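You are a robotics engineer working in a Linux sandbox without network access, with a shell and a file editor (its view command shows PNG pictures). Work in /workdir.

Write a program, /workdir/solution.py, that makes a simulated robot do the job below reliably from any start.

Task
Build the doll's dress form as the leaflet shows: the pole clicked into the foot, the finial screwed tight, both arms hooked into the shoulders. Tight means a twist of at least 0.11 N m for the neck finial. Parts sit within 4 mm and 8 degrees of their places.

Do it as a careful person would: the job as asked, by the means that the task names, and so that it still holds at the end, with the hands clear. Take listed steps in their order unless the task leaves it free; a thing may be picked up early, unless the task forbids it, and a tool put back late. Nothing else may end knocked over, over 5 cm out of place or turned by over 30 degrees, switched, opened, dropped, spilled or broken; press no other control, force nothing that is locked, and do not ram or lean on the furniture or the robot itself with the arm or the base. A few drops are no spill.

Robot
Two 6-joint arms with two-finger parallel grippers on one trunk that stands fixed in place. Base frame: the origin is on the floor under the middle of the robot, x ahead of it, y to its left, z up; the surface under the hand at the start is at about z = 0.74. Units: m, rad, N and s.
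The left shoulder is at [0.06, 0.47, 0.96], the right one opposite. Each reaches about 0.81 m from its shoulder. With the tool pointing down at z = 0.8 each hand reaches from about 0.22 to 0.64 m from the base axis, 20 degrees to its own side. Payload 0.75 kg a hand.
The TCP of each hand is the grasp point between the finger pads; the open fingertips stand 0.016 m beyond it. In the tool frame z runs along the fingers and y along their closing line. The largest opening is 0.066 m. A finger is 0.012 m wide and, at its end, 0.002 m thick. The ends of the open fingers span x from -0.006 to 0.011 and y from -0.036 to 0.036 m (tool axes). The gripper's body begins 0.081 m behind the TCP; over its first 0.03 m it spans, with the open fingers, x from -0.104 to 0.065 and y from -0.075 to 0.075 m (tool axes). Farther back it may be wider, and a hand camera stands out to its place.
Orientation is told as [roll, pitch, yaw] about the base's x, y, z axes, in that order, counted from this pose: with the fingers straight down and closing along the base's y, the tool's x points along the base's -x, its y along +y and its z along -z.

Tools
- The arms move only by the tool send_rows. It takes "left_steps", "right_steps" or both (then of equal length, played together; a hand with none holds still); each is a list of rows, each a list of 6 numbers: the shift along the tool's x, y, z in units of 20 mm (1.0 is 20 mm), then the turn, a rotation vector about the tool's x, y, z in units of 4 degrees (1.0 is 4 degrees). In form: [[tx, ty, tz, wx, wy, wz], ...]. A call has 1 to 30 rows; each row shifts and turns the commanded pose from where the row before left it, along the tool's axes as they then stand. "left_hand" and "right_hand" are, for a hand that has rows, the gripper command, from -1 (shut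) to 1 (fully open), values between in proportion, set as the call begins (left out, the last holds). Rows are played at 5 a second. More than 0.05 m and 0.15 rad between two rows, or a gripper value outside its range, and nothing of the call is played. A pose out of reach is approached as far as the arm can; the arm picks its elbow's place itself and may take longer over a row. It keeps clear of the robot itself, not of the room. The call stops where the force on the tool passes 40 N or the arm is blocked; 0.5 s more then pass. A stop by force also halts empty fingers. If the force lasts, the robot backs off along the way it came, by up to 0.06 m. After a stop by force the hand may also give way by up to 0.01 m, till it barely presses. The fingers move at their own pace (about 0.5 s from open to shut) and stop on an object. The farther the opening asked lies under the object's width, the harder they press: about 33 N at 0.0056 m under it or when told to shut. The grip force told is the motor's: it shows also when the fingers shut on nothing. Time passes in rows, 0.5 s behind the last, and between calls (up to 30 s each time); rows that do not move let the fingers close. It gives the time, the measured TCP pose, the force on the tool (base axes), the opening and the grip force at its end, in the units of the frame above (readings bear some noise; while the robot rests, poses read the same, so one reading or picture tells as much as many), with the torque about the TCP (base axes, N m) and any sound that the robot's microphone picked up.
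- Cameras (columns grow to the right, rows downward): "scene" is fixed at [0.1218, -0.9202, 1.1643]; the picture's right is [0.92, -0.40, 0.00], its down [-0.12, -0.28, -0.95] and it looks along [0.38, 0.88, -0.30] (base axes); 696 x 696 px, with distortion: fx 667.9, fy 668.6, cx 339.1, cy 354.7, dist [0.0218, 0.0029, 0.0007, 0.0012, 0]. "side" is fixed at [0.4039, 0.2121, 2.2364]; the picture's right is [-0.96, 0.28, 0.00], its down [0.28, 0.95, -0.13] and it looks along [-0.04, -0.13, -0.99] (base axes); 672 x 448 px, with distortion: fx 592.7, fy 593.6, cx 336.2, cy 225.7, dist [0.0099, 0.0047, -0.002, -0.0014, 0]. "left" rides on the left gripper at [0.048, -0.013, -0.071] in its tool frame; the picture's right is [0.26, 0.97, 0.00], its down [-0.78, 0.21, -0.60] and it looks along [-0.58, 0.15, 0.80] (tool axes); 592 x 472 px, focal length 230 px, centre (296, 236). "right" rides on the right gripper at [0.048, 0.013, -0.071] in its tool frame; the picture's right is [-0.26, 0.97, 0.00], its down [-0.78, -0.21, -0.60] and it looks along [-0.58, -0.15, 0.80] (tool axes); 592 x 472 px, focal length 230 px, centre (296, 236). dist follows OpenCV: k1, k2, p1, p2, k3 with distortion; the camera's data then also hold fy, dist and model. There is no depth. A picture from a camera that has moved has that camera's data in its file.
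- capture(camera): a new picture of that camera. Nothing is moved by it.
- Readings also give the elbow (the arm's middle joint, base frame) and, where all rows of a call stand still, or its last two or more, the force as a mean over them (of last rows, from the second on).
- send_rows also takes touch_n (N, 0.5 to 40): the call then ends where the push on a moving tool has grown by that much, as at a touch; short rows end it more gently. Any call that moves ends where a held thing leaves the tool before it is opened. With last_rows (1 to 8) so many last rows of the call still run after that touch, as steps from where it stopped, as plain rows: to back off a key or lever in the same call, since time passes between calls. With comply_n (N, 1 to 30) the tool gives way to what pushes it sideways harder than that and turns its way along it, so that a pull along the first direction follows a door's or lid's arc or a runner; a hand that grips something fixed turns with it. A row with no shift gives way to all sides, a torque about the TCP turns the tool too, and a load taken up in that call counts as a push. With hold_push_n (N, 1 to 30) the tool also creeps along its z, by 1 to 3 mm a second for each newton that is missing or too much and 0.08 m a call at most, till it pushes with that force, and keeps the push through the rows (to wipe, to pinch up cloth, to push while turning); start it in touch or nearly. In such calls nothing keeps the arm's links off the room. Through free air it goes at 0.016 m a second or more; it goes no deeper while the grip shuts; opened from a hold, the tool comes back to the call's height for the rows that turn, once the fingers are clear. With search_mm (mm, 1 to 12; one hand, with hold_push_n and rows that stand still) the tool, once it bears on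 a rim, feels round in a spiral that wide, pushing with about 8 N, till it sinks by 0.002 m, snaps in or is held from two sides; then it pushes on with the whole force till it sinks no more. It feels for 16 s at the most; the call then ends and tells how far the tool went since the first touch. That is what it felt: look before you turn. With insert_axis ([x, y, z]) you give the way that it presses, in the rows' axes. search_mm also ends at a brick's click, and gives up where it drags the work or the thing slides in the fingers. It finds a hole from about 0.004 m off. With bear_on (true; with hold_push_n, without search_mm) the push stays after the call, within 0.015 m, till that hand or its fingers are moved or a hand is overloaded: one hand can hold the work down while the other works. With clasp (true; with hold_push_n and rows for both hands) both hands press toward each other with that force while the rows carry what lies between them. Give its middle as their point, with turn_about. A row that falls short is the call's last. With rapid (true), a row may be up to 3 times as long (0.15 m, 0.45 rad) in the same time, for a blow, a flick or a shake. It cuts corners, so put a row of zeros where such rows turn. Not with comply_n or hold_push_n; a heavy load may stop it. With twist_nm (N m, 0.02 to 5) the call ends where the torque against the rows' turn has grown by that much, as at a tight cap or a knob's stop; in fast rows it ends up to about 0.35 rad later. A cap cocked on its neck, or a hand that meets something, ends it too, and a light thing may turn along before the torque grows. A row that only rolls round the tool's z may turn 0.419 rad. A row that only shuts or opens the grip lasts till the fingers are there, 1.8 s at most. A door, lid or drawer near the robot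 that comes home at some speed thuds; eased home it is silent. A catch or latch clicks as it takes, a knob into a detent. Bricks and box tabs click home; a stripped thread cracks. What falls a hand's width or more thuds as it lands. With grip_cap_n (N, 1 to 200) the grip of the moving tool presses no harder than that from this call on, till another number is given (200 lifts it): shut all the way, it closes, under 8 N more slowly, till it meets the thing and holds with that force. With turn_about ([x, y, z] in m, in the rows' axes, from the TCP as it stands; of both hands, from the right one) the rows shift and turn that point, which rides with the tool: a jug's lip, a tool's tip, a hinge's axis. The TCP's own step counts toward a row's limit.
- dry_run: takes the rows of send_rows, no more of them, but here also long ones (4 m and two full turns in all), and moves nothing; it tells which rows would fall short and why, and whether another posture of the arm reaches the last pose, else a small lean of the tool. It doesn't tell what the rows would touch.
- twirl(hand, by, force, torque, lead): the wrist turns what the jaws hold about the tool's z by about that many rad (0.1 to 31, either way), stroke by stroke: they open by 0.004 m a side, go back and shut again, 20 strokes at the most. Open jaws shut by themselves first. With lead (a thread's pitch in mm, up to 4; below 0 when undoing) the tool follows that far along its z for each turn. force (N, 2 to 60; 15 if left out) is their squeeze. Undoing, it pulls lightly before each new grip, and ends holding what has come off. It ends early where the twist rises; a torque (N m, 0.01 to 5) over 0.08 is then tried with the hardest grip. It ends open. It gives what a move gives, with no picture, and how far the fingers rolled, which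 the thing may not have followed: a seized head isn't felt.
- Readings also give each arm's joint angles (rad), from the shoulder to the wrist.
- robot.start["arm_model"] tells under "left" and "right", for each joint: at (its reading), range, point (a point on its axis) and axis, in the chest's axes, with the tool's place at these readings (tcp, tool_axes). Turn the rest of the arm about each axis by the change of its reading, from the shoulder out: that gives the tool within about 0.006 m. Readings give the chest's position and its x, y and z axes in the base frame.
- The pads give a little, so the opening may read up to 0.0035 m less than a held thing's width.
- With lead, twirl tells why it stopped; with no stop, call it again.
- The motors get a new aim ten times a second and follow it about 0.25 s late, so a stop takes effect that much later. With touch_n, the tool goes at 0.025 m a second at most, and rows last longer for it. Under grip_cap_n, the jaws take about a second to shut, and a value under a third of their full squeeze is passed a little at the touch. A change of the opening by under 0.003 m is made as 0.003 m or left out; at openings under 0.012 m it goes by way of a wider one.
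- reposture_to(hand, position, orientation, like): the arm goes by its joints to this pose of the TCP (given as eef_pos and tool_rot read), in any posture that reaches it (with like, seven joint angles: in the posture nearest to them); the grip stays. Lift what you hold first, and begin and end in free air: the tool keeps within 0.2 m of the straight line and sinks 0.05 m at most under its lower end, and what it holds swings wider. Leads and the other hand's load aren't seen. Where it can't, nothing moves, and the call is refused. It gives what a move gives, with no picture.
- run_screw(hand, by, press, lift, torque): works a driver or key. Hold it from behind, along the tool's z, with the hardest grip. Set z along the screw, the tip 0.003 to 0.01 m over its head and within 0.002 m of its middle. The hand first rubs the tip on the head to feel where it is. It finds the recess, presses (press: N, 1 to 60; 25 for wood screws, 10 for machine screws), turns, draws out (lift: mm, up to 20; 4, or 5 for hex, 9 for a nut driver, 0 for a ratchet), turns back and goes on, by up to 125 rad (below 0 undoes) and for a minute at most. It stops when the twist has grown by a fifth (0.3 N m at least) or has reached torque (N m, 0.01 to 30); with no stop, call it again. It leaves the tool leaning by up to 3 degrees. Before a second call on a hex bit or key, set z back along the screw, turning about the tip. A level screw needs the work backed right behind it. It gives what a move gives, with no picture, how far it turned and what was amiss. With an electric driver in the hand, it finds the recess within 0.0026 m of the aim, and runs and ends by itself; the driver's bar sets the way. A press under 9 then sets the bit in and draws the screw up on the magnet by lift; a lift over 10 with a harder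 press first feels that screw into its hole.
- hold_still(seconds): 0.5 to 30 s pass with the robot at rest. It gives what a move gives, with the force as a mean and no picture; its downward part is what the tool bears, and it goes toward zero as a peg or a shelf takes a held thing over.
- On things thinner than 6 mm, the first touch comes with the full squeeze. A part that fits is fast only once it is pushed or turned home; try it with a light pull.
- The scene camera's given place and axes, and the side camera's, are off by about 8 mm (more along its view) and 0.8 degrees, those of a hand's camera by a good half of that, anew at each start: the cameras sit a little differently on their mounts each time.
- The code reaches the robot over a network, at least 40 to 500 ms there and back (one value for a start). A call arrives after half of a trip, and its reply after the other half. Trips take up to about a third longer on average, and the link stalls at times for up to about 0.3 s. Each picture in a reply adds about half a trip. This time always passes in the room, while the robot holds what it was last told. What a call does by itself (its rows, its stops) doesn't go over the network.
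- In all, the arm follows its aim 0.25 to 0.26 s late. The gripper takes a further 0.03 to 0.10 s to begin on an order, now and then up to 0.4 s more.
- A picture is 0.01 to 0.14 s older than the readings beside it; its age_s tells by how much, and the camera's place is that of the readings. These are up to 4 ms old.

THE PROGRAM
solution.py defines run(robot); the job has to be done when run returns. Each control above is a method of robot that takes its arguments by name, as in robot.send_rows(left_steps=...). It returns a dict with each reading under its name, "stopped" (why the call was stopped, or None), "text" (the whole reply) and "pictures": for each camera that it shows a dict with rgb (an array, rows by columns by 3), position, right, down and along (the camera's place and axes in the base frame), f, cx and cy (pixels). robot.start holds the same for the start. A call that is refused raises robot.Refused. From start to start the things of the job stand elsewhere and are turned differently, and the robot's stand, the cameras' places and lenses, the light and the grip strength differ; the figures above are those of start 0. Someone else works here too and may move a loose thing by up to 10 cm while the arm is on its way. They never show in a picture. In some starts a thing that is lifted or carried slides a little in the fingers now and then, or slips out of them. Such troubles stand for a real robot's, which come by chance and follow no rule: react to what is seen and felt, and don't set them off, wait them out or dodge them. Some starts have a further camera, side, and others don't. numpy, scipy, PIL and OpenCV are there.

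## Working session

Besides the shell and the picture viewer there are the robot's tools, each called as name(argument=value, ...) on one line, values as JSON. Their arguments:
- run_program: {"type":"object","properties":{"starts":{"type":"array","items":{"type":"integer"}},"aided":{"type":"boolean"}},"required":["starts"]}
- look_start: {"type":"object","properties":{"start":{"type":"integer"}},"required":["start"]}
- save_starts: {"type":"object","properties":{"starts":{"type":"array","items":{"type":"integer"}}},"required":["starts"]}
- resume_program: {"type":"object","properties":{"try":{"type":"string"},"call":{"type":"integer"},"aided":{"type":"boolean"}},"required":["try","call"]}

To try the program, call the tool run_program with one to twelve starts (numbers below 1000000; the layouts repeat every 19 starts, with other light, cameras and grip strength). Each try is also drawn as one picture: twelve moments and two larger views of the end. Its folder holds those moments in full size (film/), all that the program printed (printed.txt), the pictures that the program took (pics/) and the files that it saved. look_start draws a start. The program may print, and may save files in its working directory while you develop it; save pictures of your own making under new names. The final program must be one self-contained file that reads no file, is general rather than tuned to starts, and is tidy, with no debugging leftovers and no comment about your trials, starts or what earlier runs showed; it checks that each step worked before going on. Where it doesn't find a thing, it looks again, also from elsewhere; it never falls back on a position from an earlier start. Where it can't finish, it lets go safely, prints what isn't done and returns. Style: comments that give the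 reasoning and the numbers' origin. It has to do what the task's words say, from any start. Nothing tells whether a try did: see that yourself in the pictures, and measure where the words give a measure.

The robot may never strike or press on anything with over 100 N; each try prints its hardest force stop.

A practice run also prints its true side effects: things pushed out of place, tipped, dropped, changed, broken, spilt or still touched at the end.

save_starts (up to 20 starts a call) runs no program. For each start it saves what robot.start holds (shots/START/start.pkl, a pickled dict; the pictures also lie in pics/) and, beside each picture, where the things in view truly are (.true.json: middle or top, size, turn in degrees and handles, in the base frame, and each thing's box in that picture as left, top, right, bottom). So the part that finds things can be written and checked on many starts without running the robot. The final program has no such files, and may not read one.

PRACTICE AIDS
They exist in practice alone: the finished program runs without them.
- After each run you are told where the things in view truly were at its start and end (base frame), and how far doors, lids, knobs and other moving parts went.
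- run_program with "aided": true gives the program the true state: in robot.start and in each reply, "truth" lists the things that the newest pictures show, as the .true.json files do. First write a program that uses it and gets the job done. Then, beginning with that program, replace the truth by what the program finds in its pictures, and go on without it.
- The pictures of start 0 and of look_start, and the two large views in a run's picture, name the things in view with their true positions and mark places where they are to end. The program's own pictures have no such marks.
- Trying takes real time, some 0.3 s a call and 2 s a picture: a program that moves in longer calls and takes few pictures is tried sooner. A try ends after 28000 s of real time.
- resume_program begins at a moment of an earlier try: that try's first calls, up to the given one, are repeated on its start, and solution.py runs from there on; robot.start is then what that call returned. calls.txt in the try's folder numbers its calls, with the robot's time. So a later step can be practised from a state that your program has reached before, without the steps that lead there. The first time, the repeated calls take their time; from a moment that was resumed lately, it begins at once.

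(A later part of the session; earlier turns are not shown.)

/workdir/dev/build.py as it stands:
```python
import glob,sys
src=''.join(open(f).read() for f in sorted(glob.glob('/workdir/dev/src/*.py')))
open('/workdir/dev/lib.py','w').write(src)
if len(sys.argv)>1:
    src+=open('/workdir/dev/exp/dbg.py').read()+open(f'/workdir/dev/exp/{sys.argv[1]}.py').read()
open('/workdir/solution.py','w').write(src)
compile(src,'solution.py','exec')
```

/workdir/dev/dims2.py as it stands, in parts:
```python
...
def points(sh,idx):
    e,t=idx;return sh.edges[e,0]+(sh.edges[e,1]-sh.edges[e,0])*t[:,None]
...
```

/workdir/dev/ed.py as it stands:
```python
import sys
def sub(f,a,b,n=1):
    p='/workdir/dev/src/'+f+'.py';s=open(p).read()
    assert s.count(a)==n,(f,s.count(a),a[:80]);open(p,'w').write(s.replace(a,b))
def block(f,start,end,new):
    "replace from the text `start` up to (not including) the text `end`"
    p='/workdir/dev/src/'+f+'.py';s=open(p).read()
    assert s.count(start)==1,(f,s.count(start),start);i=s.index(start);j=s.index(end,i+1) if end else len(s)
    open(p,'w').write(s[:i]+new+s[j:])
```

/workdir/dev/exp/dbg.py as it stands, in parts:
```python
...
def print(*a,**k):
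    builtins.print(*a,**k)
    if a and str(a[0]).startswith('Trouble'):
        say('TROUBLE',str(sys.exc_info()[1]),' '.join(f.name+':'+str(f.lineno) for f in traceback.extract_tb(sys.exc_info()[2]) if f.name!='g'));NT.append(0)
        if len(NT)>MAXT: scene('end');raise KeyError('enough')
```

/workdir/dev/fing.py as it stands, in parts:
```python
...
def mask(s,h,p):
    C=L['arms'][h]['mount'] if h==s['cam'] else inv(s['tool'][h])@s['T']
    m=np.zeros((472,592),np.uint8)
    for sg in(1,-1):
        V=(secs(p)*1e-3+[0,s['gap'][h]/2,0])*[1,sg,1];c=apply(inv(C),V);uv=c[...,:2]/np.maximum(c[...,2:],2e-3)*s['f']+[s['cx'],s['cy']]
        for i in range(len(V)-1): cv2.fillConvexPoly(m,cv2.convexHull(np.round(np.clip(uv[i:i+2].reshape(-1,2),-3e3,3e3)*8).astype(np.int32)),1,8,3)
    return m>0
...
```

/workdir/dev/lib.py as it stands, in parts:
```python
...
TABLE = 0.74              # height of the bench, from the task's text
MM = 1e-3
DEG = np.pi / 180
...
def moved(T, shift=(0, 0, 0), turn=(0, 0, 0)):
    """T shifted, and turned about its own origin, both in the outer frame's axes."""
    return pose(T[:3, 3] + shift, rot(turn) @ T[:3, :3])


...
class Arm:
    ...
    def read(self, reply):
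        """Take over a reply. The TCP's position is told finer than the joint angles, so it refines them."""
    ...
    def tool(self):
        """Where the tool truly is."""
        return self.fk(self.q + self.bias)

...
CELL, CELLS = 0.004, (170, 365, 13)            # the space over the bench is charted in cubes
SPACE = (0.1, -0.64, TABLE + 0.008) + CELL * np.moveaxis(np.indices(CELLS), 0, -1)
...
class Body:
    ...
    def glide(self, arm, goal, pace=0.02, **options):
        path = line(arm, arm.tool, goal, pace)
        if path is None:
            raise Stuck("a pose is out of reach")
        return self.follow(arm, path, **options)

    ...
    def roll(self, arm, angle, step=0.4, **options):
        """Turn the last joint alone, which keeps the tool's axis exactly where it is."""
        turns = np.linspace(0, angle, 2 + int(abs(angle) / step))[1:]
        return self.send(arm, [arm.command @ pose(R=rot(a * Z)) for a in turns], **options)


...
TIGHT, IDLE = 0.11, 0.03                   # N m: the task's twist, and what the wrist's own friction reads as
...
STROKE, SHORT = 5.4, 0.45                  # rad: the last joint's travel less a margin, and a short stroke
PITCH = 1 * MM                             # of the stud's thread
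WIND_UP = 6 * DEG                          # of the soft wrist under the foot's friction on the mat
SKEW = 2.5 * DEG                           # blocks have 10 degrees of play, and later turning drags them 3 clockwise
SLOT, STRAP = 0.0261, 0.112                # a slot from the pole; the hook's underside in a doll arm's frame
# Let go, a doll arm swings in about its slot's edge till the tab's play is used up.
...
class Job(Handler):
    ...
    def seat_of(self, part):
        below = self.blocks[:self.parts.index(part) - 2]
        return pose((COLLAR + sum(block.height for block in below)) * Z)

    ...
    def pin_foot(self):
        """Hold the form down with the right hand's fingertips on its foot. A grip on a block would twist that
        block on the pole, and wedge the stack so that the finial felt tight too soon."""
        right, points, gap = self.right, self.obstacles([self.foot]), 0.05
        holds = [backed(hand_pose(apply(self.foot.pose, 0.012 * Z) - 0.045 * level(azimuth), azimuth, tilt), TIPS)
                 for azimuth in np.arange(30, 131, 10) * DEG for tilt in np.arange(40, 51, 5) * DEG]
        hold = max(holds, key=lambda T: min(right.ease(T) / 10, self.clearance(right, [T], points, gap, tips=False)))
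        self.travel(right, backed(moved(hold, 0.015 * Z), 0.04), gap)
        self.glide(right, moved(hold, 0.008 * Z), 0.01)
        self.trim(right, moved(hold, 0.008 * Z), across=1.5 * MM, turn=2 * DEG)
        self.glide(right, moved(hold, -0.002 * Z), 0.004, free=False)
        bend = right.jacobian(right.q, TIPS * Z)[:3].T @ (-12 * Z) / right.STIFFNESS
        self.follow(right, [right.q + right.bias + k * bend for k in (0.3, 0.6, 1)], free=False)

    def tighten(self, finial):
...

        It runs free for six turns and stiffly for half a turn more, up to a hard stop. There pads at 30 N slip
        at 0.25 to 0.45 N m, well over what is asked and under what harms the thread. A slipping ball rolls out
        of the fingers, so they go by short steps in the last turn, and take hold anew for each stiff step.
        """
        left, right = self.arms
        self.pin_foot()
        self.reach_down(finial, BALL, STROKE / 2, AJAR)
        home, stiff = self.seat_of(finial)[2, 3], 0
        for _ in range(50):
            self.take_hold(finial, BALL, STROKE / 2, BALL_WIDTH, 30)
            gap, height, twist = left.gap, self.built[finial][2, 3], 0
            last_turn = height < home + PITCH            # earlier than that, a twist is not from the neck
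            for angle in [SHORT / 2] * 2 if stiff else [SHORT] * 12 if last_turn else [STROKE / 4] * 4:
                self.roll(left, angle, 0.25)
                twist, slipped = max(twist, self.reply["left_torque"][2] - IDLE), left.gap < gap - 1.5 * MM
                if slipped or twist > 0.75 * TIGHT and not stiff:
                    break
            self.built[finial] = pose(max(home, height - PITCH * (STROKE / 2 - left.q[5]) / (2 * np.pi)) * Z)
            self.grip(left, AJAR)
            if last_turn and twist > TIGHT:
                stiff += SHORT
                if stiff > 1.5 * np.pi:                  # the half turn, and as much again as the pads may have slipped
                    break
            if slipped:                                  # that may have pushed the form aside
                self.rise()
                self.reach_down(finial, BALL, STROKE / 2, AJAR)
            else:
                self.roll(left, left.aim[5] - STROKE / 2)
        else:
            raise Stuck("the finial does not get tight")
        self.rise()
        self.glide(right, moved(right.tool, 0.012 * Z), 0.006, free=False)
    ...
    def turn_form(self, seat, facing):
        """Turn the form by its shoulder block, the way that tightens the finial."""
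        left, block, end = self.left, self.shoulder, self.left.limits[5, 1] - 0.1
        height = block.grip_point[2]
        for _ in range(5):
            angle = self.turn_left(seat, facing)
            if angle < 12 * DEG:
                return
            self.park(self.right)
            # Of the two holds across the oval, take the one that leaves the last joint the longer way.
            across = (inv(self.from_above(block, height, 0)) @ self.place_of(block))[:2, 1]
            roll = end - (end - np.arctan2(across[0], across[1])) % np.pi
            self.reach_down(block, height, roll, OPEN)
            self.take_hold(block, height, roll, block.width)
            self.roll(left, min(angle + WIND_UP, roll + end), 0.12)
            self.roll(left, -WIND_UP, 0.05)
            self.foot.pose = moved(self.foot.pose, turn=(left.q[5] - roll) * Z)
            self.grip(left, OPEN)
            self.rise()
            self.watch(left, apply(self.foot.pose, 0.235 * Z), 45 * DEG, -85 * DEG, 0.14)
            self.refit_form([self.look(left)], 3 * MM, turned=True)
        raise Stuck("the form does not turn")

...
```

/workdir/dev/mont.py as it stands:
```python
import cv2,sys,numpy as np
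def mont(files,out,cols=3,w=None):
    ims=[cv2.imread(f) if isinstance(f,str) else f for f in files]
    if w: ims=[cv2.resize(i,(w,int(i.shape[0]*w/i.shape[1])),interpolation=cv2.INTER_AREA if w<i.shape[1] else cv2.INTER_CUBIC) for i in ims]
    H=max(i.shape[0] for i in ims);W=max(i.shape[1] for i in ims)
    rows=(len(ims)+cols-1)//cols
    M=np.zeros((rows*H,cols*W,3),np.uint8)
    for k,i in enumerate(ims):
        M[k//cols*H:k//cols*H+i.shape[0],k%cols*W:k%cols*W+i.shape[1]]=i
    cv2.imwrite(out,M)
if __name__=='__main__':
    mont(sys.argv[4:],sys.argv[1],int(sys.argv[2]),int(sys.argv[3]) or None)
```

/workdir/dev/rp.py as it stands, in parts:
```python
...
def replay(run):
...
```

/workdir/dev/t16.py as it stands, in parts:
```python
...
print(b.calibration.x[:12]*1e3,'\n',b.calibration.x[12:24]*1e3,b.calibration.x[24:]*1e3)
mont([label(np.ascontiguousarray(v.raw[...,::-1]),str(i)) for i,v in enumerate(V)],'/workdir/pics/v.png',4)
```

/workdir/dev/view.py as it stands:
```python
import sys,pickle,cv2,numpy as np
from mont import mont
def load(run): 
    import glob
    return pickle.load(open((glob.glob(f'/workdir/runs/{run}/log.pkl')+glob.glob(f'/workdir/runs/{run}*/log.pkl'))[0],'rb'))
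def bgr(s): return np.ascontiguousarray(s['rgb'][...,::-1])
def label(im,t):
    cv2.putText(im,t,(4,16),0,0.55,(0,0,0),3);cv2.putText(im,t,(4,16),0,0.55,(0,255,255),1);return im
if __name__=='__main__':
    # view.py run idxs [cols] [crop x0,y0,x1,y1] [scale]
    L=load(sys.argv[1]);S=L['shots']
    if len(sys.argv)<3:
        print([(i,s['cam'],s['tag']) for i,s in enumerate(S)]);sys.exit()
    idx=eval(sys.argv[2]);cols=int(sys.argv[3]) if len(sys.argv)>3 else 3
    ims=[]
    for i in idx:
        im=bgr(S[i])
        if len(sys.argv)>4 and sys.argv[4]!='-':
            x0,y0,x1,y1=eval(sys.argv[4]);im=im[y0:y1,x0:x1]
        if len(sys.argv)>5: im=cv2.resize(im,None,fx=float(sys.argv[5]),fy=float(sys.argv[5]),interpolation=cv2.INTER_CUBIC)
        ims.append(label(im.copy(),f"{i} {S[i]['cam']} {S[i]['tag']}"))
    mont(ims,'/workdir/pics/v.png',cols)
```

```bash
cd /workdir/dev && for s in 50 55 53; do echo "== $s"; sed -n '/== tighten/,/CK tighten/p' ../runs/043_start$s/dbg.txt | grep -v "roll 1.35" | awk '{printf "%s %s/%s/%s  ", $1,$4,$9,$11; if (NR%6==0) print ""}'; echo; python3 - <<EOF
from view import *
L=load('043_start$s')
lo=int([l for l in open('/workdir/runs/043_start$s/dbg.txt') if '== tighten' in l][0].split()[0][1:])
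print([ (r['right_force'][2]) for k,a,r in L['calls'][lo+2:lo+160:8] if 'right_force' in r], max(r.get('left_grip_force',0) for k,a,r in L['calls'][lo:lo+60]))
EOF
done
```

```text
== 50
[295 tighten//  [363 0.45/0.08/0.0195  [364 0.45/0.06/0.0195  [365 0.45/0.05/0.0195  [366 0.45/0.05/0.0195  [367 0.45/0.04/0.0195  
[368 0.45/0.01/0.0195  [369 0.45/0.06/0.0195  [370 0.45/0.04/0.0195  [371 0.45/0.08/0.0195  [372 0.45/0.08/0.0195  [373 0.45/0.11/0.0195  
[374 0.45/0.19/0.0195  [381 0.23/0.16/0.0192  [382 0.23/0.19/0.0192  [386 0.23/0.18/0.0195  [387 0.23/0.22/0.0195  [394 0.23/0.23/0.0192  
[395 0.23/0.19/0.0192  [400 0.23/0.18/0.0192  [401 0.23/0.21/0.0192  [405 0.23/0.19/0.0192  [406 0.23/0.27/0.0192  [413 0.23/0.23/0.018  
[414 0.23/0.3/0.0174  [419 0.23/0.22/0.0183  [420 0.23/0.15/0.0177  [427 0.23/0.2/0.0171  [428 0.23/0.2/0.0144  [441 0.23/0.16/0.0195  
[442 0.23/0.36/0.0192  [449 0.23/0.28/0.0195  [450 0.23/0.17/0.0195  [458 finial/-0.5/-7.  [458 tighten_finial//  
[-2.8, 10.3, 10.7, 10.6, 12.0, 10.8, 9.8, 11.8, 10.4, 11.0, 8.8, 6.1, 7.6, 8.4, 7.7, 7.4, 6.9, 8.5, 8.6, 7.9] 29.6
== 55
[287 tighten//  [354 0.45/0.08/0.0192  [355 0.45/0.02/0.0192  [356 0.45/0.05/0.0192  [357 0.45/0.02/0.0192  [358 0.45/0.02/0.0192  
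[359 0.45/0.04/0.0192  [360 0.45/0.04/0.0192  [361 0.45/0.07/0.0192  [362 0.45/0.1/0.0192  [363 0.45/0.03/0.0192  [364 0.45/0.12/0.0192  
[371 0.45/0.12/0.0192  [376 0.45/0.19/0.0192  [381 0.23/0.18/0.0192  [382 0.23/0.17/0.0192  [386 0.23/0.13/0.0196  [387 0.23/0.23/0.0196  
[392 0.23/0.2/0.0192  [393 0.23/0.22/0.0192  [397 0.23/0.27/0.0192  [398 0.23/0.23/0.0192  [402 0.23/0.14/0.0196  [403 0.23/0.24/0.0192  
[408 0.23/0.22/0.0196  [409 0.23/0.19/0.0192  [414 0.23/0.25/0.0192  [415 0.23/0.3/0.0192  [420 0.23/0.18/0.0196  [421 0.23/0.29/0.0192  
[428 0.23/0.2/0.0196  [429 0.23/0.27/0.0192  [436 0.23/0.22/0.0196  [437 0.23/0.22/0.0192  [445 finial/-0.3/-0.9  [445 tighten_finial//  

[5.1, 7.6, 7.9, 7.5, 7.9, 8.5, 7.8, 7.3, 8.5, 8.3, 8.4, 8.5, 7.5, 8.3, 8.4, 8.3, 8.3, 7.1, 8.8, -3.6] 23.8
== 53
[315 tighten//  [381 0.45/0.05/0.0191  [382 0.45/0.02/0.0191  [383 0.45/0.05/0.0191  [384 0.45/0.01/0.0191  [385 0.45/0.04/0.0191  
[386 0.45/0.06/0.0191  [387 0.45/0.0/0.0191  [388 0.45/0.05/0.0191  [389 0.45/0.06/0.0191  [390 0.45/0.07/0.0191  [391 0.45/0.13/0.0191  
[398 0.45/0.17/0.0194  [403 0.23/0.2/0.0191  [404 0.23/0.14/0.0191  [408 0.23/0.18/0.0191  [409 0.23/0.21/0.0191  [413 0.23/0.21/0.0191  
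[414 0.23/0.26/0.0191  [418 0.23/0.26/0.0194  [419 0.23/0.26/0.0194  [423 0.23/0.27/0.0191  [424 0.23/0.37/0.0194  [431 0.23/0.24/0.0194  
[432 0.23/0.43/0.0194  [436 0.23/0.16/0.0194  [437 0.23/0.37/0.0194  [444 0.23/0.16/0.0194  [445 0.23/0.4/0.0194  [450 0.23/0.1/0.0194  
[451 0.23/0.44/0.0194  [456 0.23/0.21/0.0194  [457 0.23/0.36/0.0191  [464 finial/0.5/-13.8  [464 tighten_finial//  
[2.7, 11.3, 10.4, 10.4, 9.7, 9.3, 9.5, 10.7, 10.8, 10.0, 10.7, 10.1, 10.8, 10.6, 9.0, 10.9, 10.4, 10.8, -4.3, -0.5] 33.4
```

```bash
cd /workdir/dev && PYTHONPATH=. python3 - <<'EOF'
from ed import *
sub('k_job','''        home, stiff = self.seat_of(finial)[2, 3], 0
''','''        home, stiff, gap = self.seat_of(finial)[2, 3], 0, 0
''')
sub('k_job','''            gap, height, twist = left.gap, self.built[finial][2, 3], 0
''','''            gap, height, twist = max(gap, left.gap), self.built[finial][2, 3], 0
''')
sub('k_job','''left.gap < gap - 1.5 * MM''','''left.gap < gap - 1 * MM''')
sub('k_job','''                stiff += SHORT
                if stiff > 1.5 * np.pi:                  # the half turn, and as much again as the pads may have slipped
                    break
''','''                stiff += 3 if twist > 3 * TIGHT else 1   # so much twist comes from the stop alone
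                if stiff >= 10:                          # steps for the half turn and for what the pads slip
                    break
''')
sub('k_job','(-12 * Z) / right.STIFFNESS','(-18 * Z) / right.STIFFNESS')
sub('k_job','''WIND_UP = 6 * DEG                          # of the soft wrist under the foot's friction on the mat
''','')
sub('k_job','''SKEW = 2.5 * DEG                           # blocks have 10 degrees of play, and later turning drags them 3 clockwise
''','''SKEW = 2.5 * DEG                           # blocks have play on the pole, and the finial drags them clockwise by this
''')
sub('k_job','''        """Turn the form by its shoulder block, the way that tightens the finial."""''',
'''        """Turn the form by its shoulder block, the way that tightens the finial.

        It is lifted a little for that, since the foot's friction would twist the blocks round the pole.
        """''')
sub('k_job','''            self.roll(left, min(angle + WIND_UP, roll + end), 0.12)
            self.roll(left, -WIND_UP, 0.05)
''','''            standing = left.tool[2, 3]
            self.glide(left, moved(left.tool, 0.007 * Z), 0.002, free=False)
            self.roll(left, min(angle, roll + end), 0.12)
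            self.glide(left, moved(left.tool, (standing - left.tool[2, 3]) * Z), 0.002, free=False)
''')
EOF
cat rp.py; cat src/f_wchart.py
```

```text
# replay the first survey of a logged run offline:  b,views,truth=replay('032_start11')
import sys
exec(open('/workdir/dev/lib.py').read());exec(open('/workdir/dev/exp/dbg.py').read())
from view import load,label,mont,bgr
QUIET=True
def say(*a): pass
def replay(run):
    global TAP
    L=pickle.load(open(f'/workdir/runs/{run}/log.pkl','rb'));st=L['start']
    class R:
        start=st;Refused=KeyError
        def reposture_to(s,**k): raise KeyError
    b=Job(R());TAP=Tap(R());A={a.name:a for a in b.arms}
    shots=[(a,st['pictures'][a.name],st) for a in b.arms];prev=st
    for a,p,_ in shots: b.calibration.locate(a,p)
    import glob;files=[f for f in sorted(glob.glob(f'/workdir/runs/{run}/pics/*.png'),key=lambda f:int(f.split('/')[-1].split('_')[0])) if '/000_' not in f]
    for n,(k,a,r) in enumerate(L['calls'][:28],1):
        if k=='capture':
            c=a['camera'];p=dict(r['pictures'][c],rgb=cv2.imread(files.pop(0))[...,::-1].copy())
            shots.append((A[c],p,prev));b.calibration.locate(A[c],p)
        else: prev=r;b.hear(r)
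    V=[]
    for a,p,then in shots:
        b.hear(then);v=View(p,b.calibration.locate(a,p),a,b.arms);v.raw=p['rgb'];V.append(v)
    b.furnishing=Furnishing(V)
    return b,V,things(st['truth'])


# ---------------------------------------------------------------------------
# Finding things

TRAY, RIM = TABLE + 0.005, TABLE + 0.012       # the trays' floors and rims
STILL = 1e-6                                   # the spread of what a fit is to leave alone
CELL, CELLS = 0.004, (170, 365, 13)            # the space over the bench is charted in cubes
SPACE = (0.1, -0.64, TABLE + 0.008) + CELL * np.moveaxis(np.indices(CELLS), 0, -1)


def tally(views, points):
    votes = sum(view.votes(points.reshape(-1, 3)) for view in views)
    return dict(zip(COLOURS, votes.T.reshape(-1, *points.shape[:-1])))


def patches(mask, least):
    """The mask's patches that are at least so many cells wide (an odd number), filled out to convex outlines."""
    mask = cv2.morphologyEx(mask.astype(np.uint8), cv2.MORPH_OPEN, np.ones((least, least)))
    outlines = cv2.findContours(mask, cv2.RETR_EXTERNAL, cv2.CHAIN_APPROX_SIMPLE)[0]
    return cv2.fillPoly(0 * mask, [cv2.convexHull(outline) for outline in outlines], 1) > 0


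def shrunk(mask, cells):
    return cv2.erode(mask.astype(np.uint8), np.ones((2 * cells + 1,) * 2)) > 0


class Furnishing:
    """What stays put: the `area` where parts may lie, the `floor` there, `points` to keep off and the `wall`."""

    def __init__(self, views):
        ground = SPACE[:, :, 0]
        votes = tally(views, ground)
        total = sum(votes.values()) + 0.3
        mat = patches(votes["mat"] > 0.6 * total, 5)
        if mat.mean() < 0.1:
            raise Stuck("the cutting mat is not to be seen")
        mat = cv2.fillConvexPoly(mat.astype(np.uint8), cv2.convexHull(cv2.findNonZero(mat.astype(np.uint8))), 1) > 0
        paper = patches(mat & (votes["white"] > 0.35 * total), 5)
        trays = patches(mat & ~paper & (votes["mat"] < 0.5 * total), 41)
        self.area = shrunk(mat, 3) & shrunk(~paper, 4)
        self.floor = np.where(trays, TRAY, TABLE)
        points = [ground[trays & ~shrunk(trays, 1)] * (1, 1, 0) + RIM * Z]
        for y in np.nonzero(paper.any(0))[0][::3]:       # the leaflet is 0.265 m high and leans back by 20 degrees
            points.append(ground[paper[:, y].argmax(), y] + np.outer(np.arange(0, 0.27, 0.012), Z + 0.36 * X))
        # A wall rises behind the border at the mat's left end. Sewing things lie beyond its right end.
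        right, self.wall = ground[mat][:, 1].min(), ground[mat][:, 1].max() + 0.01
        points += [ground[::4, 0] * (1, 0, 0) + (0, right - 0.02, TABLE + z) for z in (0.02, 0.05, 0.08)]
        self.points = np.concatenate(points)

    def bears(self, point):
        return self.area[tuple(np.clip(np.rint((point[:2] - SPACE[0, 0, 0, :2]) / CELL).astype(int), 0, np.array(CELLS[:2]) - 1))]


def likely_poses(part, rest, filled, furnishing):
    """The few poses in which the part best fills the cells of its colour and leaves none around it."""
    cells = np.argwhere(furnishing.area & (filled[:, :, :5].max(2) > 0.25))
    low, high = part.shape.points.min(0), part.shape.points.max(0)
    probes = np.random.default_rng(0).uniform(low - 9 * MM, high + 9 * MM, (6000, 3))
    depth = distance(part.shape.solids, probes)
    inside, around = probes[depth < -1 * MM][:150], probes[(depth > 3 * MM) & (depth < 9 * MM)][:200]
    span = 360 if abs(rest[2, 2]) < 0.9 else 180 if part.period == 180 else 1
    strides, found = np.array([CELLS[1] * CELLS[2], CELLS[2], 1]), []
    for yaw in np.arange(0, span, min(15, 0.8 / norm(high - low))):      # steps that move its ends by 7 mm at most
        T, score = pose(R=rot(yaw * DEG * Z)) @ rest, 0
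        for sign, probes in ((1, inside), (-1, around)):
            steps = np.rint((apply(T, probes) + (TRAY - SPACE[0, 0, 0, 2]) * Z) / CELL).astype(int)
            steps = steps[(steps[:, 2] >= 0) & (steps[:, 2] < CELLS[2])]
            score = score + sign * filled.take((cells @ strides[:2])[:, None] + steps @ strides, mode="clip").mean(1)
        found += [(score[k], yaw, cells[k], T) for k in np.argsort(-score)[:150]]
    found.sort(key=lambda f: -f[0])
    best = []
    for score, yaw, cell, T in found:
        if len(best) == 7 or score < max(0.05, 0.4 * found[0][0]):
            break
        # Which way round a long thing lies is left to its edges to tell.
        if all(norm(cell - near) * CELL > 0.025 or span == 360 and abs(wrap(yaw - other, 360)) > 90
               for other, near, _ in best):
            best.append((yaw, cell, T))
    return [moved(T, np.r_[SPACE[x, y, 0, :2], furnishing.floor[x, y]]) for _, (x, y), T in best]


def fit_resting(part, T, views, shift, turn, solids, rough=False):
    """Fit a part that lies on the bench; a `rough` pose may be off in height and lean as well."""
    up, lying = np.abs(T[2, :3]) > 0.7, abs(T[2, 2]) < 0.9
    lean = np.array([2.5, 2.5, 5]) * DEG * (1 if rough else 0.4) if lying else STILL
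    spread = np.r_[np.where(up, (3 if rough else 1) * MM, shift * np.r_[1, 1, 1 + rough]), np.where(up, turn, lean)]
    T, support = fit(part.shape, T, views, spread, part.middle, solids=solids)
    if part.period == 90 and T[2, 2] > 0.9:
        T, support = fit(part.shape, squared(part, T, views), views, spread / 3, part.middle, solids=solids)
    return T, support


def find(parts, views, furnishing, solids):
    """Give each part the pose that the views bear out best, or None. `solids` are the things known already."""
    votes = tally(views, SPACE)
    # A cell is empty if a view sees mat or tray through it, and else of the colour that the views see there.
    doubt = 3 * (votes["mat"] + votes["tray"]) + 0.5
    free = np.repeat(furnishing.area[..., None], CELLS[2], 2)

    def take(taken):
        inside = np.zeros_like(free)
        inside[free] = np.concatenate([distance(taken, chunk) for chunk in np.array_split(SPACE[free], 100)]) < 3 * MM
        free[inside.any(2)] = False                      # and the cells above, which borrow the thing's colours

    free &= sum(votes[part.colour] for part in parts) > 0.1 * doubt
    if len(solids):
        take(solids)
    for part in sorted(parts, key=lambda part: -part.width):
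        filled = free * votes[part.colour] / (votes[part.colour] + doubt)
        fits = [fit_resting(part, T, views, 3 * MM, 5 * DEG, solids, rough=True)
                for rest in part.rests for T in likely_poses(part, rest, filled, furnishing)]
        part.pose, support = max(fits, key=lambda f: f[1], default=(None, 0))
        if support < 0.5:
            part.pose = None
        else:
            take(carried(part.pose, part.shape.solids))
            solids = np.r_[solids, carried(part.pose, part.shape.solids)]
```

```bash
cd /workdir/dev && python3 build.py full && cat > t21.py <<'EOF'
exec(open('rp.py').read())
b,V,D=replay('043_start54')
F=b.furnishing
im=np.zeros((*F.area.shape,3),np.uint8);im[F.area]=(60,120,60);im[F.floor>TABLE+.001]+=np.uint8([0,60,120])
im=cv2.resize(im,None,fx=3,fy=3,interpolation=0)
for p in F.points:
    c=(p[:2]-SPACE[0,0,0,:2])/CELL*3;cv2.circle(im,(int(c[1]),int(c[0])),1,(255,255,255) if p[2]>.76 else (0,0,255),-1)
cv2.imwrite('/workdir/pics/v.png',np.vstack([im[::-1,::-1],cv2.resize(np.hstack([v.raw[...,::-1] for v in V[8:11]]),(1095,291)),cv2.resize(np.hstack([v.raw[...,::-1] for v in V[11:14]]),(1095,291))]))
print(F.wall,F.points[F.points[:,2]>.9].min(0),F.points[F.points[:,2]>.9].max(0))
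EOF
python3 t21.py
```

```text
0.63 [ 0.3 -0.5  0.9] [ 0.8 -0.1  1. ]
```

View /workdir/pics/v.png

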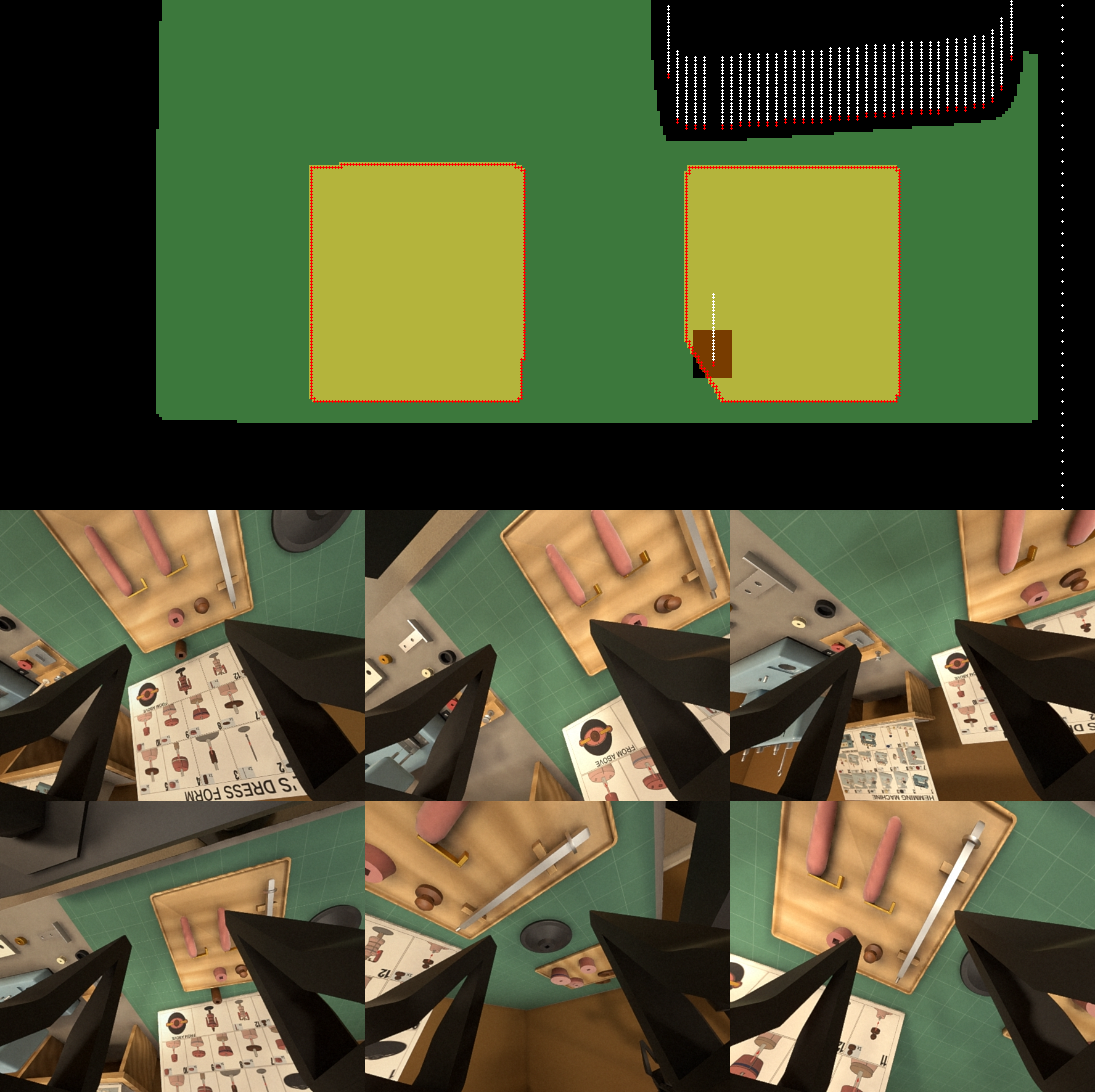

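```bash
cd /workdir/dev && cat > t22.py <<'EOF'
exec(open('rp.py').read())
import glob
_p=patches
def patches(mask,least):
    global LOG
    m=cv2.morphologyEx(mask.astype(np.uint8), cv2.MORPH_OPEN, np.ones((least, least)))
    O=cv2.findContours(m, cv2.RETR_EXTERNAL, cv2.CHAIN_APPROX_SIMPLE)[0]
    LOG.append([(int(cv2.contourArea(cv2.convexHull(o))),cv2.boundingRect(o)) for o in O])
    return _p(mask,least)
for d in sorted(glob.glob('/workdir/runs/03[4-6]_*')+glob.glob('/workdir/runs/043_*'))[int(sys.argv[1])::2]:
    LOG=[]
    try: b,V,D=replay(d.split('/')[-1])
    except Exception as e: print(d,repr(e));continue
    print(d[-11:],'paper',LOG[1],'trays',[a for a,_ in LOG[2]],flush=True)
EOF
(timeout 500 python3 t22.py 0 > /tmp/a0.txt 2>&1 &  timeout 500 python3 t22.py 1 > /tmp/a1.txt 2>&1; wait); cat /tmp/a0.txt /tmp/a1.txt
```

```text
034_start18 paper [(4098, (42, 131, 120, 39))] trays [5452, 5573]
034_start20 paper [(4084, (32, 130, 118, 40))] trays [5457, 5506]
034_start22 paper [(4598, (21, 124, 120, 46))] trays [5520, 5523]
034_start26 paper [(56, (24, 157, 9, 9)), (5673, (35, 117, 127, 53))] trays [5459, 5457]
035_start23 paper [(3501, (27, 131, 116, 39))] trays [5457, 5534]
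035_start25 paper [(3661, (29, 122, 117, 48))] trays [5457, 5455]
035_start27 paper [(4387, (53, 129, 122, 41))] trays [5459, 5533]
035_start32 paper [(1724, (43, 144, 109, 26))] trays [5604, 5599]
036_start38 paper [(3048, (36, 127, 114, 42))] trays [5390, 5456]
036_start40 paper [(2135, (63, 144, 89, 26)), (373, (40, 144, 20, 26))] trays [5458, 5457]
036_start45 paper [(5976, (24, 117, 135, 53))] trays [5459, 5459]
036_start48 paper [(4723, (53, 117, 119, 51))] trays [5458, 5459]
043_start50 paper [(4014, (29, 129, 116, 41))] trays [5455, 5593]
043_start52 paper [(3661, (31, 131, 114, 38))] trays [5458, 5501]
043_start54 paper [(3665, (28, 127, 116, 43)), (28, (125, 48, 5, 8))] trays [5581, 5414]
034_start19 paper [(3209, (36, 127, 115, 43))] trays [5450, 5459]
034_start21 paper [(2194, (62, 144, 93, 26)), (361, (39, 144, 21, 26))] trays [5458, 5457]
034_start24 paper [(4176, (40, 129, 122, 41))] trays [5458, 5459]
034_start29 paper [(4617, (56, 118, 115, 50))] trays [5458, 5515]
035_start24 paper [(4146, (41, 130, 121, 40))] trays [5452, 5457]
035_start26 paper [(5996, (24, 117, 138, 53))] trays [5458, 5458]
035_start30 paper [(4067, (72, 131, 118, 39))] trays [5536, 5533]
035_start34 paper [(1922, (44, 148, 110, 22))] trays [5525, 5656]
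036_start39 paper [(3095, (57, 131, 91, 39)), (495, (33, 131, 24, 32))] trays [5459, 5450]
036_start41 paper [(4382, (22, 125, 123, 44))] trays [5519, 5513]
036_start47 paper [(2700, (38, 143, 113, 27))] trays [5592, 5526]
036_start49 paper [(4071, (71, 131, 118, 39))] trays [5457, 5458]
043_start51 paper [(1701, (43, 145, 109, 25))] trays [5601, 5581]
043_start53 paper [(1974, (43, 148, 112, 22))] trays [5591, 5533]
043_start55 paper [(5140, (24, 124, 132, 46))] trays [5535, 5459]
```

```bash
cd /workdir/dev && PYTHONPATH=. python3 - <<'EOF'
from ed import *
block('f_wchart','def patches(mask, least):','def shrunk','''def patches(mask, width, size=0):
    """The mask's patches of at least this width (odd) and size in cells, filled out to convex outlines."""
    mask = cv2.morphologyEx(mask.astype(np.uint8), cv2.MORPH_OPEN, np.ones((width, width)))
    hulls = map(cv2.convexHull, cv2.findContours(mask, cv2.RETR_EXTERNAL, cv2.CHAIN_APPROX_SIMPLE)[0])
    return cv2.fillPoly(0 * mask, [hull for hull in hulls if cv2.contourArea(hull) >= size], 1) > 0


''')
sub('f_wchart','''> 0.35 * total), 5)
''','''> 0.35 * total), 5, 150)      # too large for the pole's collar
''')
EOF
python3 build.py full
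```

```text
(no output)
```

run_program(starts=[54,56,61,62,63,65], aided=true)

```text
start 54: the program ran to its end; ended at 1004 s after 548 calls; force stops 0; side effects: none; picture: runs/044_start54/film.png
truly, at the start (base frame, m): dress form foot middle [0.43, 0.01, 0.754], turned -90.0 degrees; pole sleeve middle [0.574, -0.283, 0.765], turned 157.0 degrees; hip block middle [0.3, 0.195, 0.768], turned -90.0 degrees; waist disc middle [0.371, 0.337, 0.749], turned -21.0 degrees; waist block middle [0.4, 0.195, 0.759], turned -90.0 degrees; waist disc middle [0.415, 0.432, 0.744], turned -36.0 degrees; chest block middle [0.5, 0.195, 0.763], turned -90.0 degrees; shoulder block middle [0.5, 0.33, 0.755], turned -90.0 degrees; neck block middle [0.5, -0.26, 0.757], turned -90.0 degrees; padded arm middle [0.365, -0.223, 0.753], turned -90.0 degrees; padded arm middle [0.365, -0.308, 0.753], turned -90.0 degrees; square pole middle [0.402, -0.14, 0.762], turned -90.0 degrees; neck finial middle [0.5, -0.2, 0.761], turned -90.0 degrees; form block tray middle [0.4, 0.26, 0.746], turned -90.0 degrees; form fittings tray middle [0.4, -0.24, 0.748], turned -90.0 degrees
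truly, at the end (base frame, m): dress form foot middle [0.347, 0.047, 0.754], turned 4.0 degrees; pole sleeve middle [0.347, 0.047, 0.797], turned -88.0 degrees; hip block middle [0.347, 0.047, 0.844], turned 2.0 degrees; waist disc middle [0.347, 0.047, 0.872], turned -178.0 degrees; waist block middle [0.347, 0.048, 0.89], turned 2.0 degrees; waist disc middle [0.347, 0.047, 0.909], turned 2.0 degrees; chest block middle [0.347, 0.047, 0.931], turned 2.0 degrees; shoulder block middle [0.347, 0.048, 0.959], turned 1.0 degrees; neck block middle [0.347, 0.048, 0.981], turned 1.0 degrees; padded arm middle [0.302, 0.047, 0.914], turned -179.0 degrees; padded arm middle [0.391, 0.048, 0.914], turned 1.0 degrees; square pole middle [0.347, 0.047, 0.878], turned 4.0 degrees; neck finial middle [0.347, 0.047, 1.009], turned -115.0 degrees; form block tray middle [0.4, 0.26, 0.746], turned -90.0 degrees; form fittings tray middle [0.4, -0.24, 0.748], turned -90.0 degrees; bobbin case middle [0.35, -0.62, 0.747], turned -90.0 degrees
left: 0 []

start 56: the program ran to its end; ended at 1079 s after 596 calls; force stops 0; side effects: none; picture: runs/044_start56/film.png
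truly, at the start (base frame, m): dress form foot middle [0.43, 0.06, 0.754], turned -90.0 degrees; pole sleeve middle [0.588, -0.205, 0.765], turned -163.0 degrees; hip block middle [0.3, 0.245, 0.768], turned -90.0 degrees; waist disc middle [0.3, 0.38, 0.749], turned -90.0 degrees; waist block middle [0.4, 0.245, 0.759], turned -90.0 degrees; waist disc middle [0.376, 0.409, 0.749], turned 51.0 degrees; chest block middle [0.5, 0.245, 0.763], turned -90.0 degrees; shoulder block middle [0.5, 0.38, 0.755], turned -90.0 degrees; neck block middle [0.52, -0.228, 0.757], turned 10.0 degrees; padded arm middle [0.365, -0.173, 0.753], turned -90.0 degrees; padded arm middle [0.365, -0.258, 0.753], turned -90.0 degrees; square pole middle [0.402, -0.09, 0.762], turned -90.0 degrees; neck finial middle [0.5, -0.15, 0.761], turned -90.0 degrees; form block tray middle [0.4, 0.31, 0.746], turned -90.0 degrees; form fittings tray middle [0.4, -0.19, 0.748], turned -90.0 degrees
truly, at the end (base frame, m): dress form foot middle [0.338, 0.089, 0.754], turned 2.0 degrees; pole sleeve middle [0.338, 0.089, 0.797], turned 3.0 degrees; hip block middle [0.338, 0.089, 0.844], turned -179.0 degrees; waist disc middle [0.338, 0.089, 0.872], turned -2.0 degrees; waist block middle [0.338, 0.089, 0.89], turned 0.0 degrees; waist disc middle [0.338, 0.089, 0.909], turned -179.0 degrees; chest block middle [0.338, 0.089, 0.931], turned 1.0 degrees; shoulder block middle [0.338, 0.089, 0.959], turned 0.0 degrees; neck block middle [0.338, 0.089, 0.981], turned 180.0 degrees; padded arm middle [0.294, 0.088, 0.914], turned -180.0 degrees; padded arm middle [0.383, 0.089, 0.914], turned 0.0 degrees; square pole middle [0.338, 0.089, 0.878], turned 93.0 degrees; neck finial middle [0.338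, 0.089, 1.009], turned -99.0 degrees; form block tray middle [0.4, 0.31, 0.746], turned -90.0 degrees; form fittings tray middle [0.4, -0.19, 0.748], turned -90.0 degrees; bobbin case middle [0.35, -0.57, 0.747], turned -90.0 degrees
Trouble: the hip slipped out of the fingers.
left: 0 []

start 61: the program ran to its end; ended at 1110 s after 561 calls; force stops 0; side effects: none; picture: runs/044_start61/film.png
truly, at the start (base frame, m): dress form foot middle [0.43, 0.01, 0.754], turned -90.0 degrees; pole sleeve middle [0.599, -0.242, 0.765], turned -10.0 degrees; hip block middle [0.3, 0.195, 0.768], turned -90.0 degrees; waist disc middle [0.316, 0.346, 0.749], turned 73.0 degrees; waist block middle [0.4, 0.195, 0.759], turned -90.0 degrees; waist disc middle [0.428, 0.346, 0.749], turned 100.0 degrees; chest block middle [0.5, 0.195, 0.763], turned -90.0 degrees; shoulder block middle [0.5, 0.33, 0.755], turned -90.0 degrees; neck block middle [0.5, -0.26, 0.757], turned -90.0 degrees; padded arm middle [0.365, -0.223, 0.753], turned -90.0 degrees; padded arm middle [0.365, -0.308, 0.753], turned -90.0 degrees; square pole middle [0.402, -0.14, 0.762], turned -90.0 degrees; neck finial middle [0.5, -0.2, 0.761], turned -90.0 degrees; form block tray middle [0.4, 0.26, 0.746], turned -90.0 degrees; form fittings tray middle [0.4, -0.24, 0.748], turned -90.0 degrees
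truly, at the end (base frame, m): dress form foot middle [0.344, 0.051, 0.754], turned 3.0 degrees; pole sleeve middle [0.343, 0.052, 0.797], turned 91.0 degrees; hip block middle [0.343, 0.051, 0.844], turned 1.0 degrees; waist disc middle [0.344, 0.052, 0.872], turned -178.0 degrees; waist block middle [0.343, 0.052, 0.89], turned 2.0 degrees; waist disc middle [0.343, 0.051, 0.909], turned -178.0 degrees; chest block middle [0.343, 0.051, 0.931], turned 1.0 degrees; shoulder block middle [0.343, 0.051, 0.959], turned 1.0 degrees; neck block middle [0.343, 0.051, 0.981], turned 1.0 degrees; padded arm middle [0.299, 0.05, 0.914], turned -179.0 degrees; padded arm middle [0.388, 0.052, 0.914], turned 1.0 degrees; square pole middle [0.344, 0.051, 0.878], turned 3.0 degrees; neck finial middle [0.343, 0.051, 1.009], turned -107.0 degrees; form block tray middle [0.4, 0.26, 0.746], turned -90.0 degrees; form fittings tray middle [0.4, -0.24, 0.748], turned -90.0 degrees; bobbin case middle [0.35, -0.62, 0.747], turned -90.0 degrees
left: 0 []

start 62: the program ran to its end; ended at 1137 s after 567 calls; force stops 0; side effects: none; picture: runs/044_start62/film.png
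truly, at the start (base frame, m): dress form foot middle [0.43, 0.01, 0.754], turned -90.0 degrees; pole sleeve middle [0.583, -0.356, 0.765], turned -13.0 degrees; hip block middle [0.3, 0.195, 0.768], turned -90.0 degrees; waist disc middle [0.335, 0.425, 0.744], turned -166.0 degrees; waist block middle [0.4, 0.195, 0.759], turned -90.0 degrees; waist disc middle [0.326, 0.327, 0.749], turned -145.0 degrees; chest block middle [0.5, 0.195, 0.763], turned -90.0 degrees; shoulder block middle [0.5, 0.33, 0.755], turned -90.0 degrees; neck block middle [0.52, -0.464, 0.752], turned 46.0 degrees; padded arm middle [0.365, -0.222, 0.753], turned -90.0 degrees; padded arm middle [0.365, -0.307, 0.753], turned -90.0 degrees; square pole middle [0.402, -0.14, 0.762], turned -90.0 degrees; neck finial middle [0.5, -0.2, 0.761], turned -90.0 degrees; form block tray middle [0.4, 0.26, 0.746], turned -90.0 degrees; form fittings tray middle [0.4, -0.24, 0.748], turned -90.0 degrees; leaflet middle [0.732, -0.23, 0.873], turned -95.0 degrees
truly, at the end (base frame, m): dress form foot middle [0.327, 0.06, 0.754], turned 5.0 degrees; pole sleeve middle [0.327, 0.06, 0.797], turned 94.0 degrees; hip block middle [0.327, 0.059, 0.844], turned 4.0 degrees; waist disc middle [0.327, 0.06, 0.909], turned -179.0 degrees; waist block middle [0.327, 0.06, 0.89], turned 0.0 degrees; waist disc middle [0.327, 0.06, 0.872], turned 2.0 degrees; chest block middle [0.327, 0.06, 0.931], turned 0.0 degrees; shoulder block middle [0.327, 0.06, 0.959], turned 0.0 degrees; neck block middle [0.327, 0.059, 0.981], turned -180.0 degrees; padded arm middle [0.282, 0.06, 0.914], turned -180.0 degrees; padded arm middle [0.371, 0.06, 0.914], turned 0.0 degrees; square pole middle [0.327, 0.06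, 0.878], turned 5.0 degrees; neck finial middle [0.327, 0.06, 1.009], turned -117.0 degrees; form block tray middle [0.4, 0.261, 0.746], turned -90.0 degrees; form fittings tray middle [0.4, -0.24, 0.748], turned -90.0 degrees; bobbin cover middle [0.445, -0.625, 0.758], turned -90.0 degrees
Trouble: the lower disc was missed.
left: 0 []

start 63: the program ran to its end; ended at 1297 s after 588 calls; force stops 0; side effects: none; picture: runs/044_start63/film.png
truly, at the start (base frame, m): dress form foot middle [0.43, 0.01, 0.754], turned -90.0 degrees; pole sleeve middle [0.492, -0.362, 0.77], turned 101.0 degrees; hip block middle [0.3, 0.195, 0.768], turned -90.0 degrees; waist disc middle [0.282, 0.312, 0.749], turned -81.0 degrees; waist block middle [0.4, 0.195, 0.759], turned -90.0 degrees; waist disc middle [0.375, 0.362, 0.749], turned -170.0 degrees; chest block middle [0.5, 0.195, 0.763], turned -90.0 degrees; shoulder block middle [0.5, 0.33, 0.755], turned -90.0 degrees; neck block middle [0.485, -0.262, 0.757], turned -90.0 degrees; padded arm middle [0.35, -0.225, 0.753], turned -90.0 degrees; padded arm middle [0.35, -0.31, 0.753], turned -90.0 degrees; square pole middle [0.386, -0.142, 0.762], turned -90.0 degrees; neck finial middle [0.484, -0.202, 0.761], turned -90.0 degrees; form fittings tray middle [0.384, -0.242, 0.748], turned -90.0 degrees; form block tray middle [0.4, 0.26, 0.746], turned -90.0 degrees; leaflet middle [0.725, -0.293, 0.873], turned -103.0 degrees
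truly, at the end (base frame, m): dress form foot middle [0.336, 0.057, 0.754], turned 4.0 degrees; pole sleeve middle [0.337, 0.057, 0.797], turned -178.0 degrees; hip block middle [0.336, 0.057, 0.844], turned 1.0 degrees; waist disc middle [0.336, 0.057, 0.872], turned -180.0 degrees; waist block middle [0.336, 0.057, 0.89], turned 1.0 degrees; waist disc middle [0.336, 0.058, 0.909], turned -179.0 degrees; chest block middle [0.336, 0.057, 0.931], turned 1.0 degrees; shoulder block middle [0.336, 0.057, 0.959], turned 1.0 degrees; neck block middle [0.336, 0.057, 0.981], turned 0.0 degrees; padded arm middle [0.381, 0.058, 0.914], turned 1.0 degrees; padded arm middle [0.292, 0.057, 0.914], turned -179.0 degrees; square pole middle [0.336, 0.057, 0.878], turned 4.0 degrees; neck finial middle [0.336, 0.057, 1.009], turned -109.0 degrees; form block tray middle [0.4, 0.26, 0.746], turned -90.0 degrees; form fittings tray middle [0.384, -0.242, 0.748], turned -90.0 degrees; bobbin case middle [0.35, -0.62, 0.747], turned -90.0 degrees
left: 0 []

start 65: the program ran to its end; ended at 1312 s after 607 calls; force stops 0; side effects: none; picture: runs/044_start65/film.png
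truly, at the start (base frame, m): dress form foot middle [0.43, 0.11, 0.754], turned -90.0 degrees; pole sleeve middle [0.515, -0.174, 0.77], turned -154.0 degrees; hip block middle [0.3, 0.295, 0.768], turned -90.0 degrees; waist disc middle [0.3, 0.43, 0.749], turned -90.0 degrees; waist block middle [0.4, 0.295, 0.759], turned -90.0 degrees; waist disc middle [0.346, 0.533, 0.744], turned -171.0 degrees; chest block middle [0.5, 0.295, 0.763], turned -90.0 degrees; shoulder block middle [0.5, 0.43, 0.755], turned -90.0 degrees; neck block middle [0.583, -0.254, 0.752], turned 164.0 degrees; padded arm middle [0.365, -0.123, 0.753], turned -90.0 degrees; padded arm middle [0.365, -0.208, 0.753], turned -90.0 degrees; square pole middle [0.402, -0.04, 0.762], turned -90.0 degrees; neck finial middle [0.5, -0.1, 0.761], turned -90.0 degrees; form fittings tray middle [0.4, -0.14, 0.748], turned -90.0 degrees; form block tray middle [0.4, 0.36, 0.746], turned -90.0 degrees; leaflet middle [0.725, -0.167, 0.873], turned -92.0 degrees
truly, at the end (base frame, m): dress form foot middle [0.334, 0.091, 0.754], turned 2.0 degrees; pole sleeve middle [0.334, 0.092, 0.797], turned 1.0 degrees; hip block middle [0.334, 0.091, 0.844], turned -179.0 degrees; waist disc middle [0.334, 0.091, 0.872], turned 1.0 degrees; waist block middle [0.334, 0.091, 0.89], turned 2.0 degrees; waist disc middle [0.334, 0.091, 0.909], turned -179.0 degrees; chest block middle [0.334, 0.091, 0.931], turned 1.0 degrees; shoulder block middle [0.334, 0.091, 0.959], turned 1.0 degrees; neck block middle [0.334, 0.091, 0.981], turned 0.0 degrees; padded arm middle [0.378, 0.091, 0.913], turned 1.0 degrees; padded arm middle [0.289, 0.09, 0.914], turned -179.0 degrees; square pole middle [0.334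, 0.091, 0.878], turned 93.0 degrees; neck finial middle [0.334, 0.091, 1.009], turned -119.0 degrees; form block tray middle [0.4, 0.36, 0.746], turned -90.0 degrees; form fittings tray middle [0.4, -0.14, 0.748], turned -90.0 degrees; bobbin case middle [0.35, -0.52, 0.747], turned -90.0 degrees
Trouble: the hip slipped out of the fingers.
Trouble: the chest has moved.
left: 0 []
```

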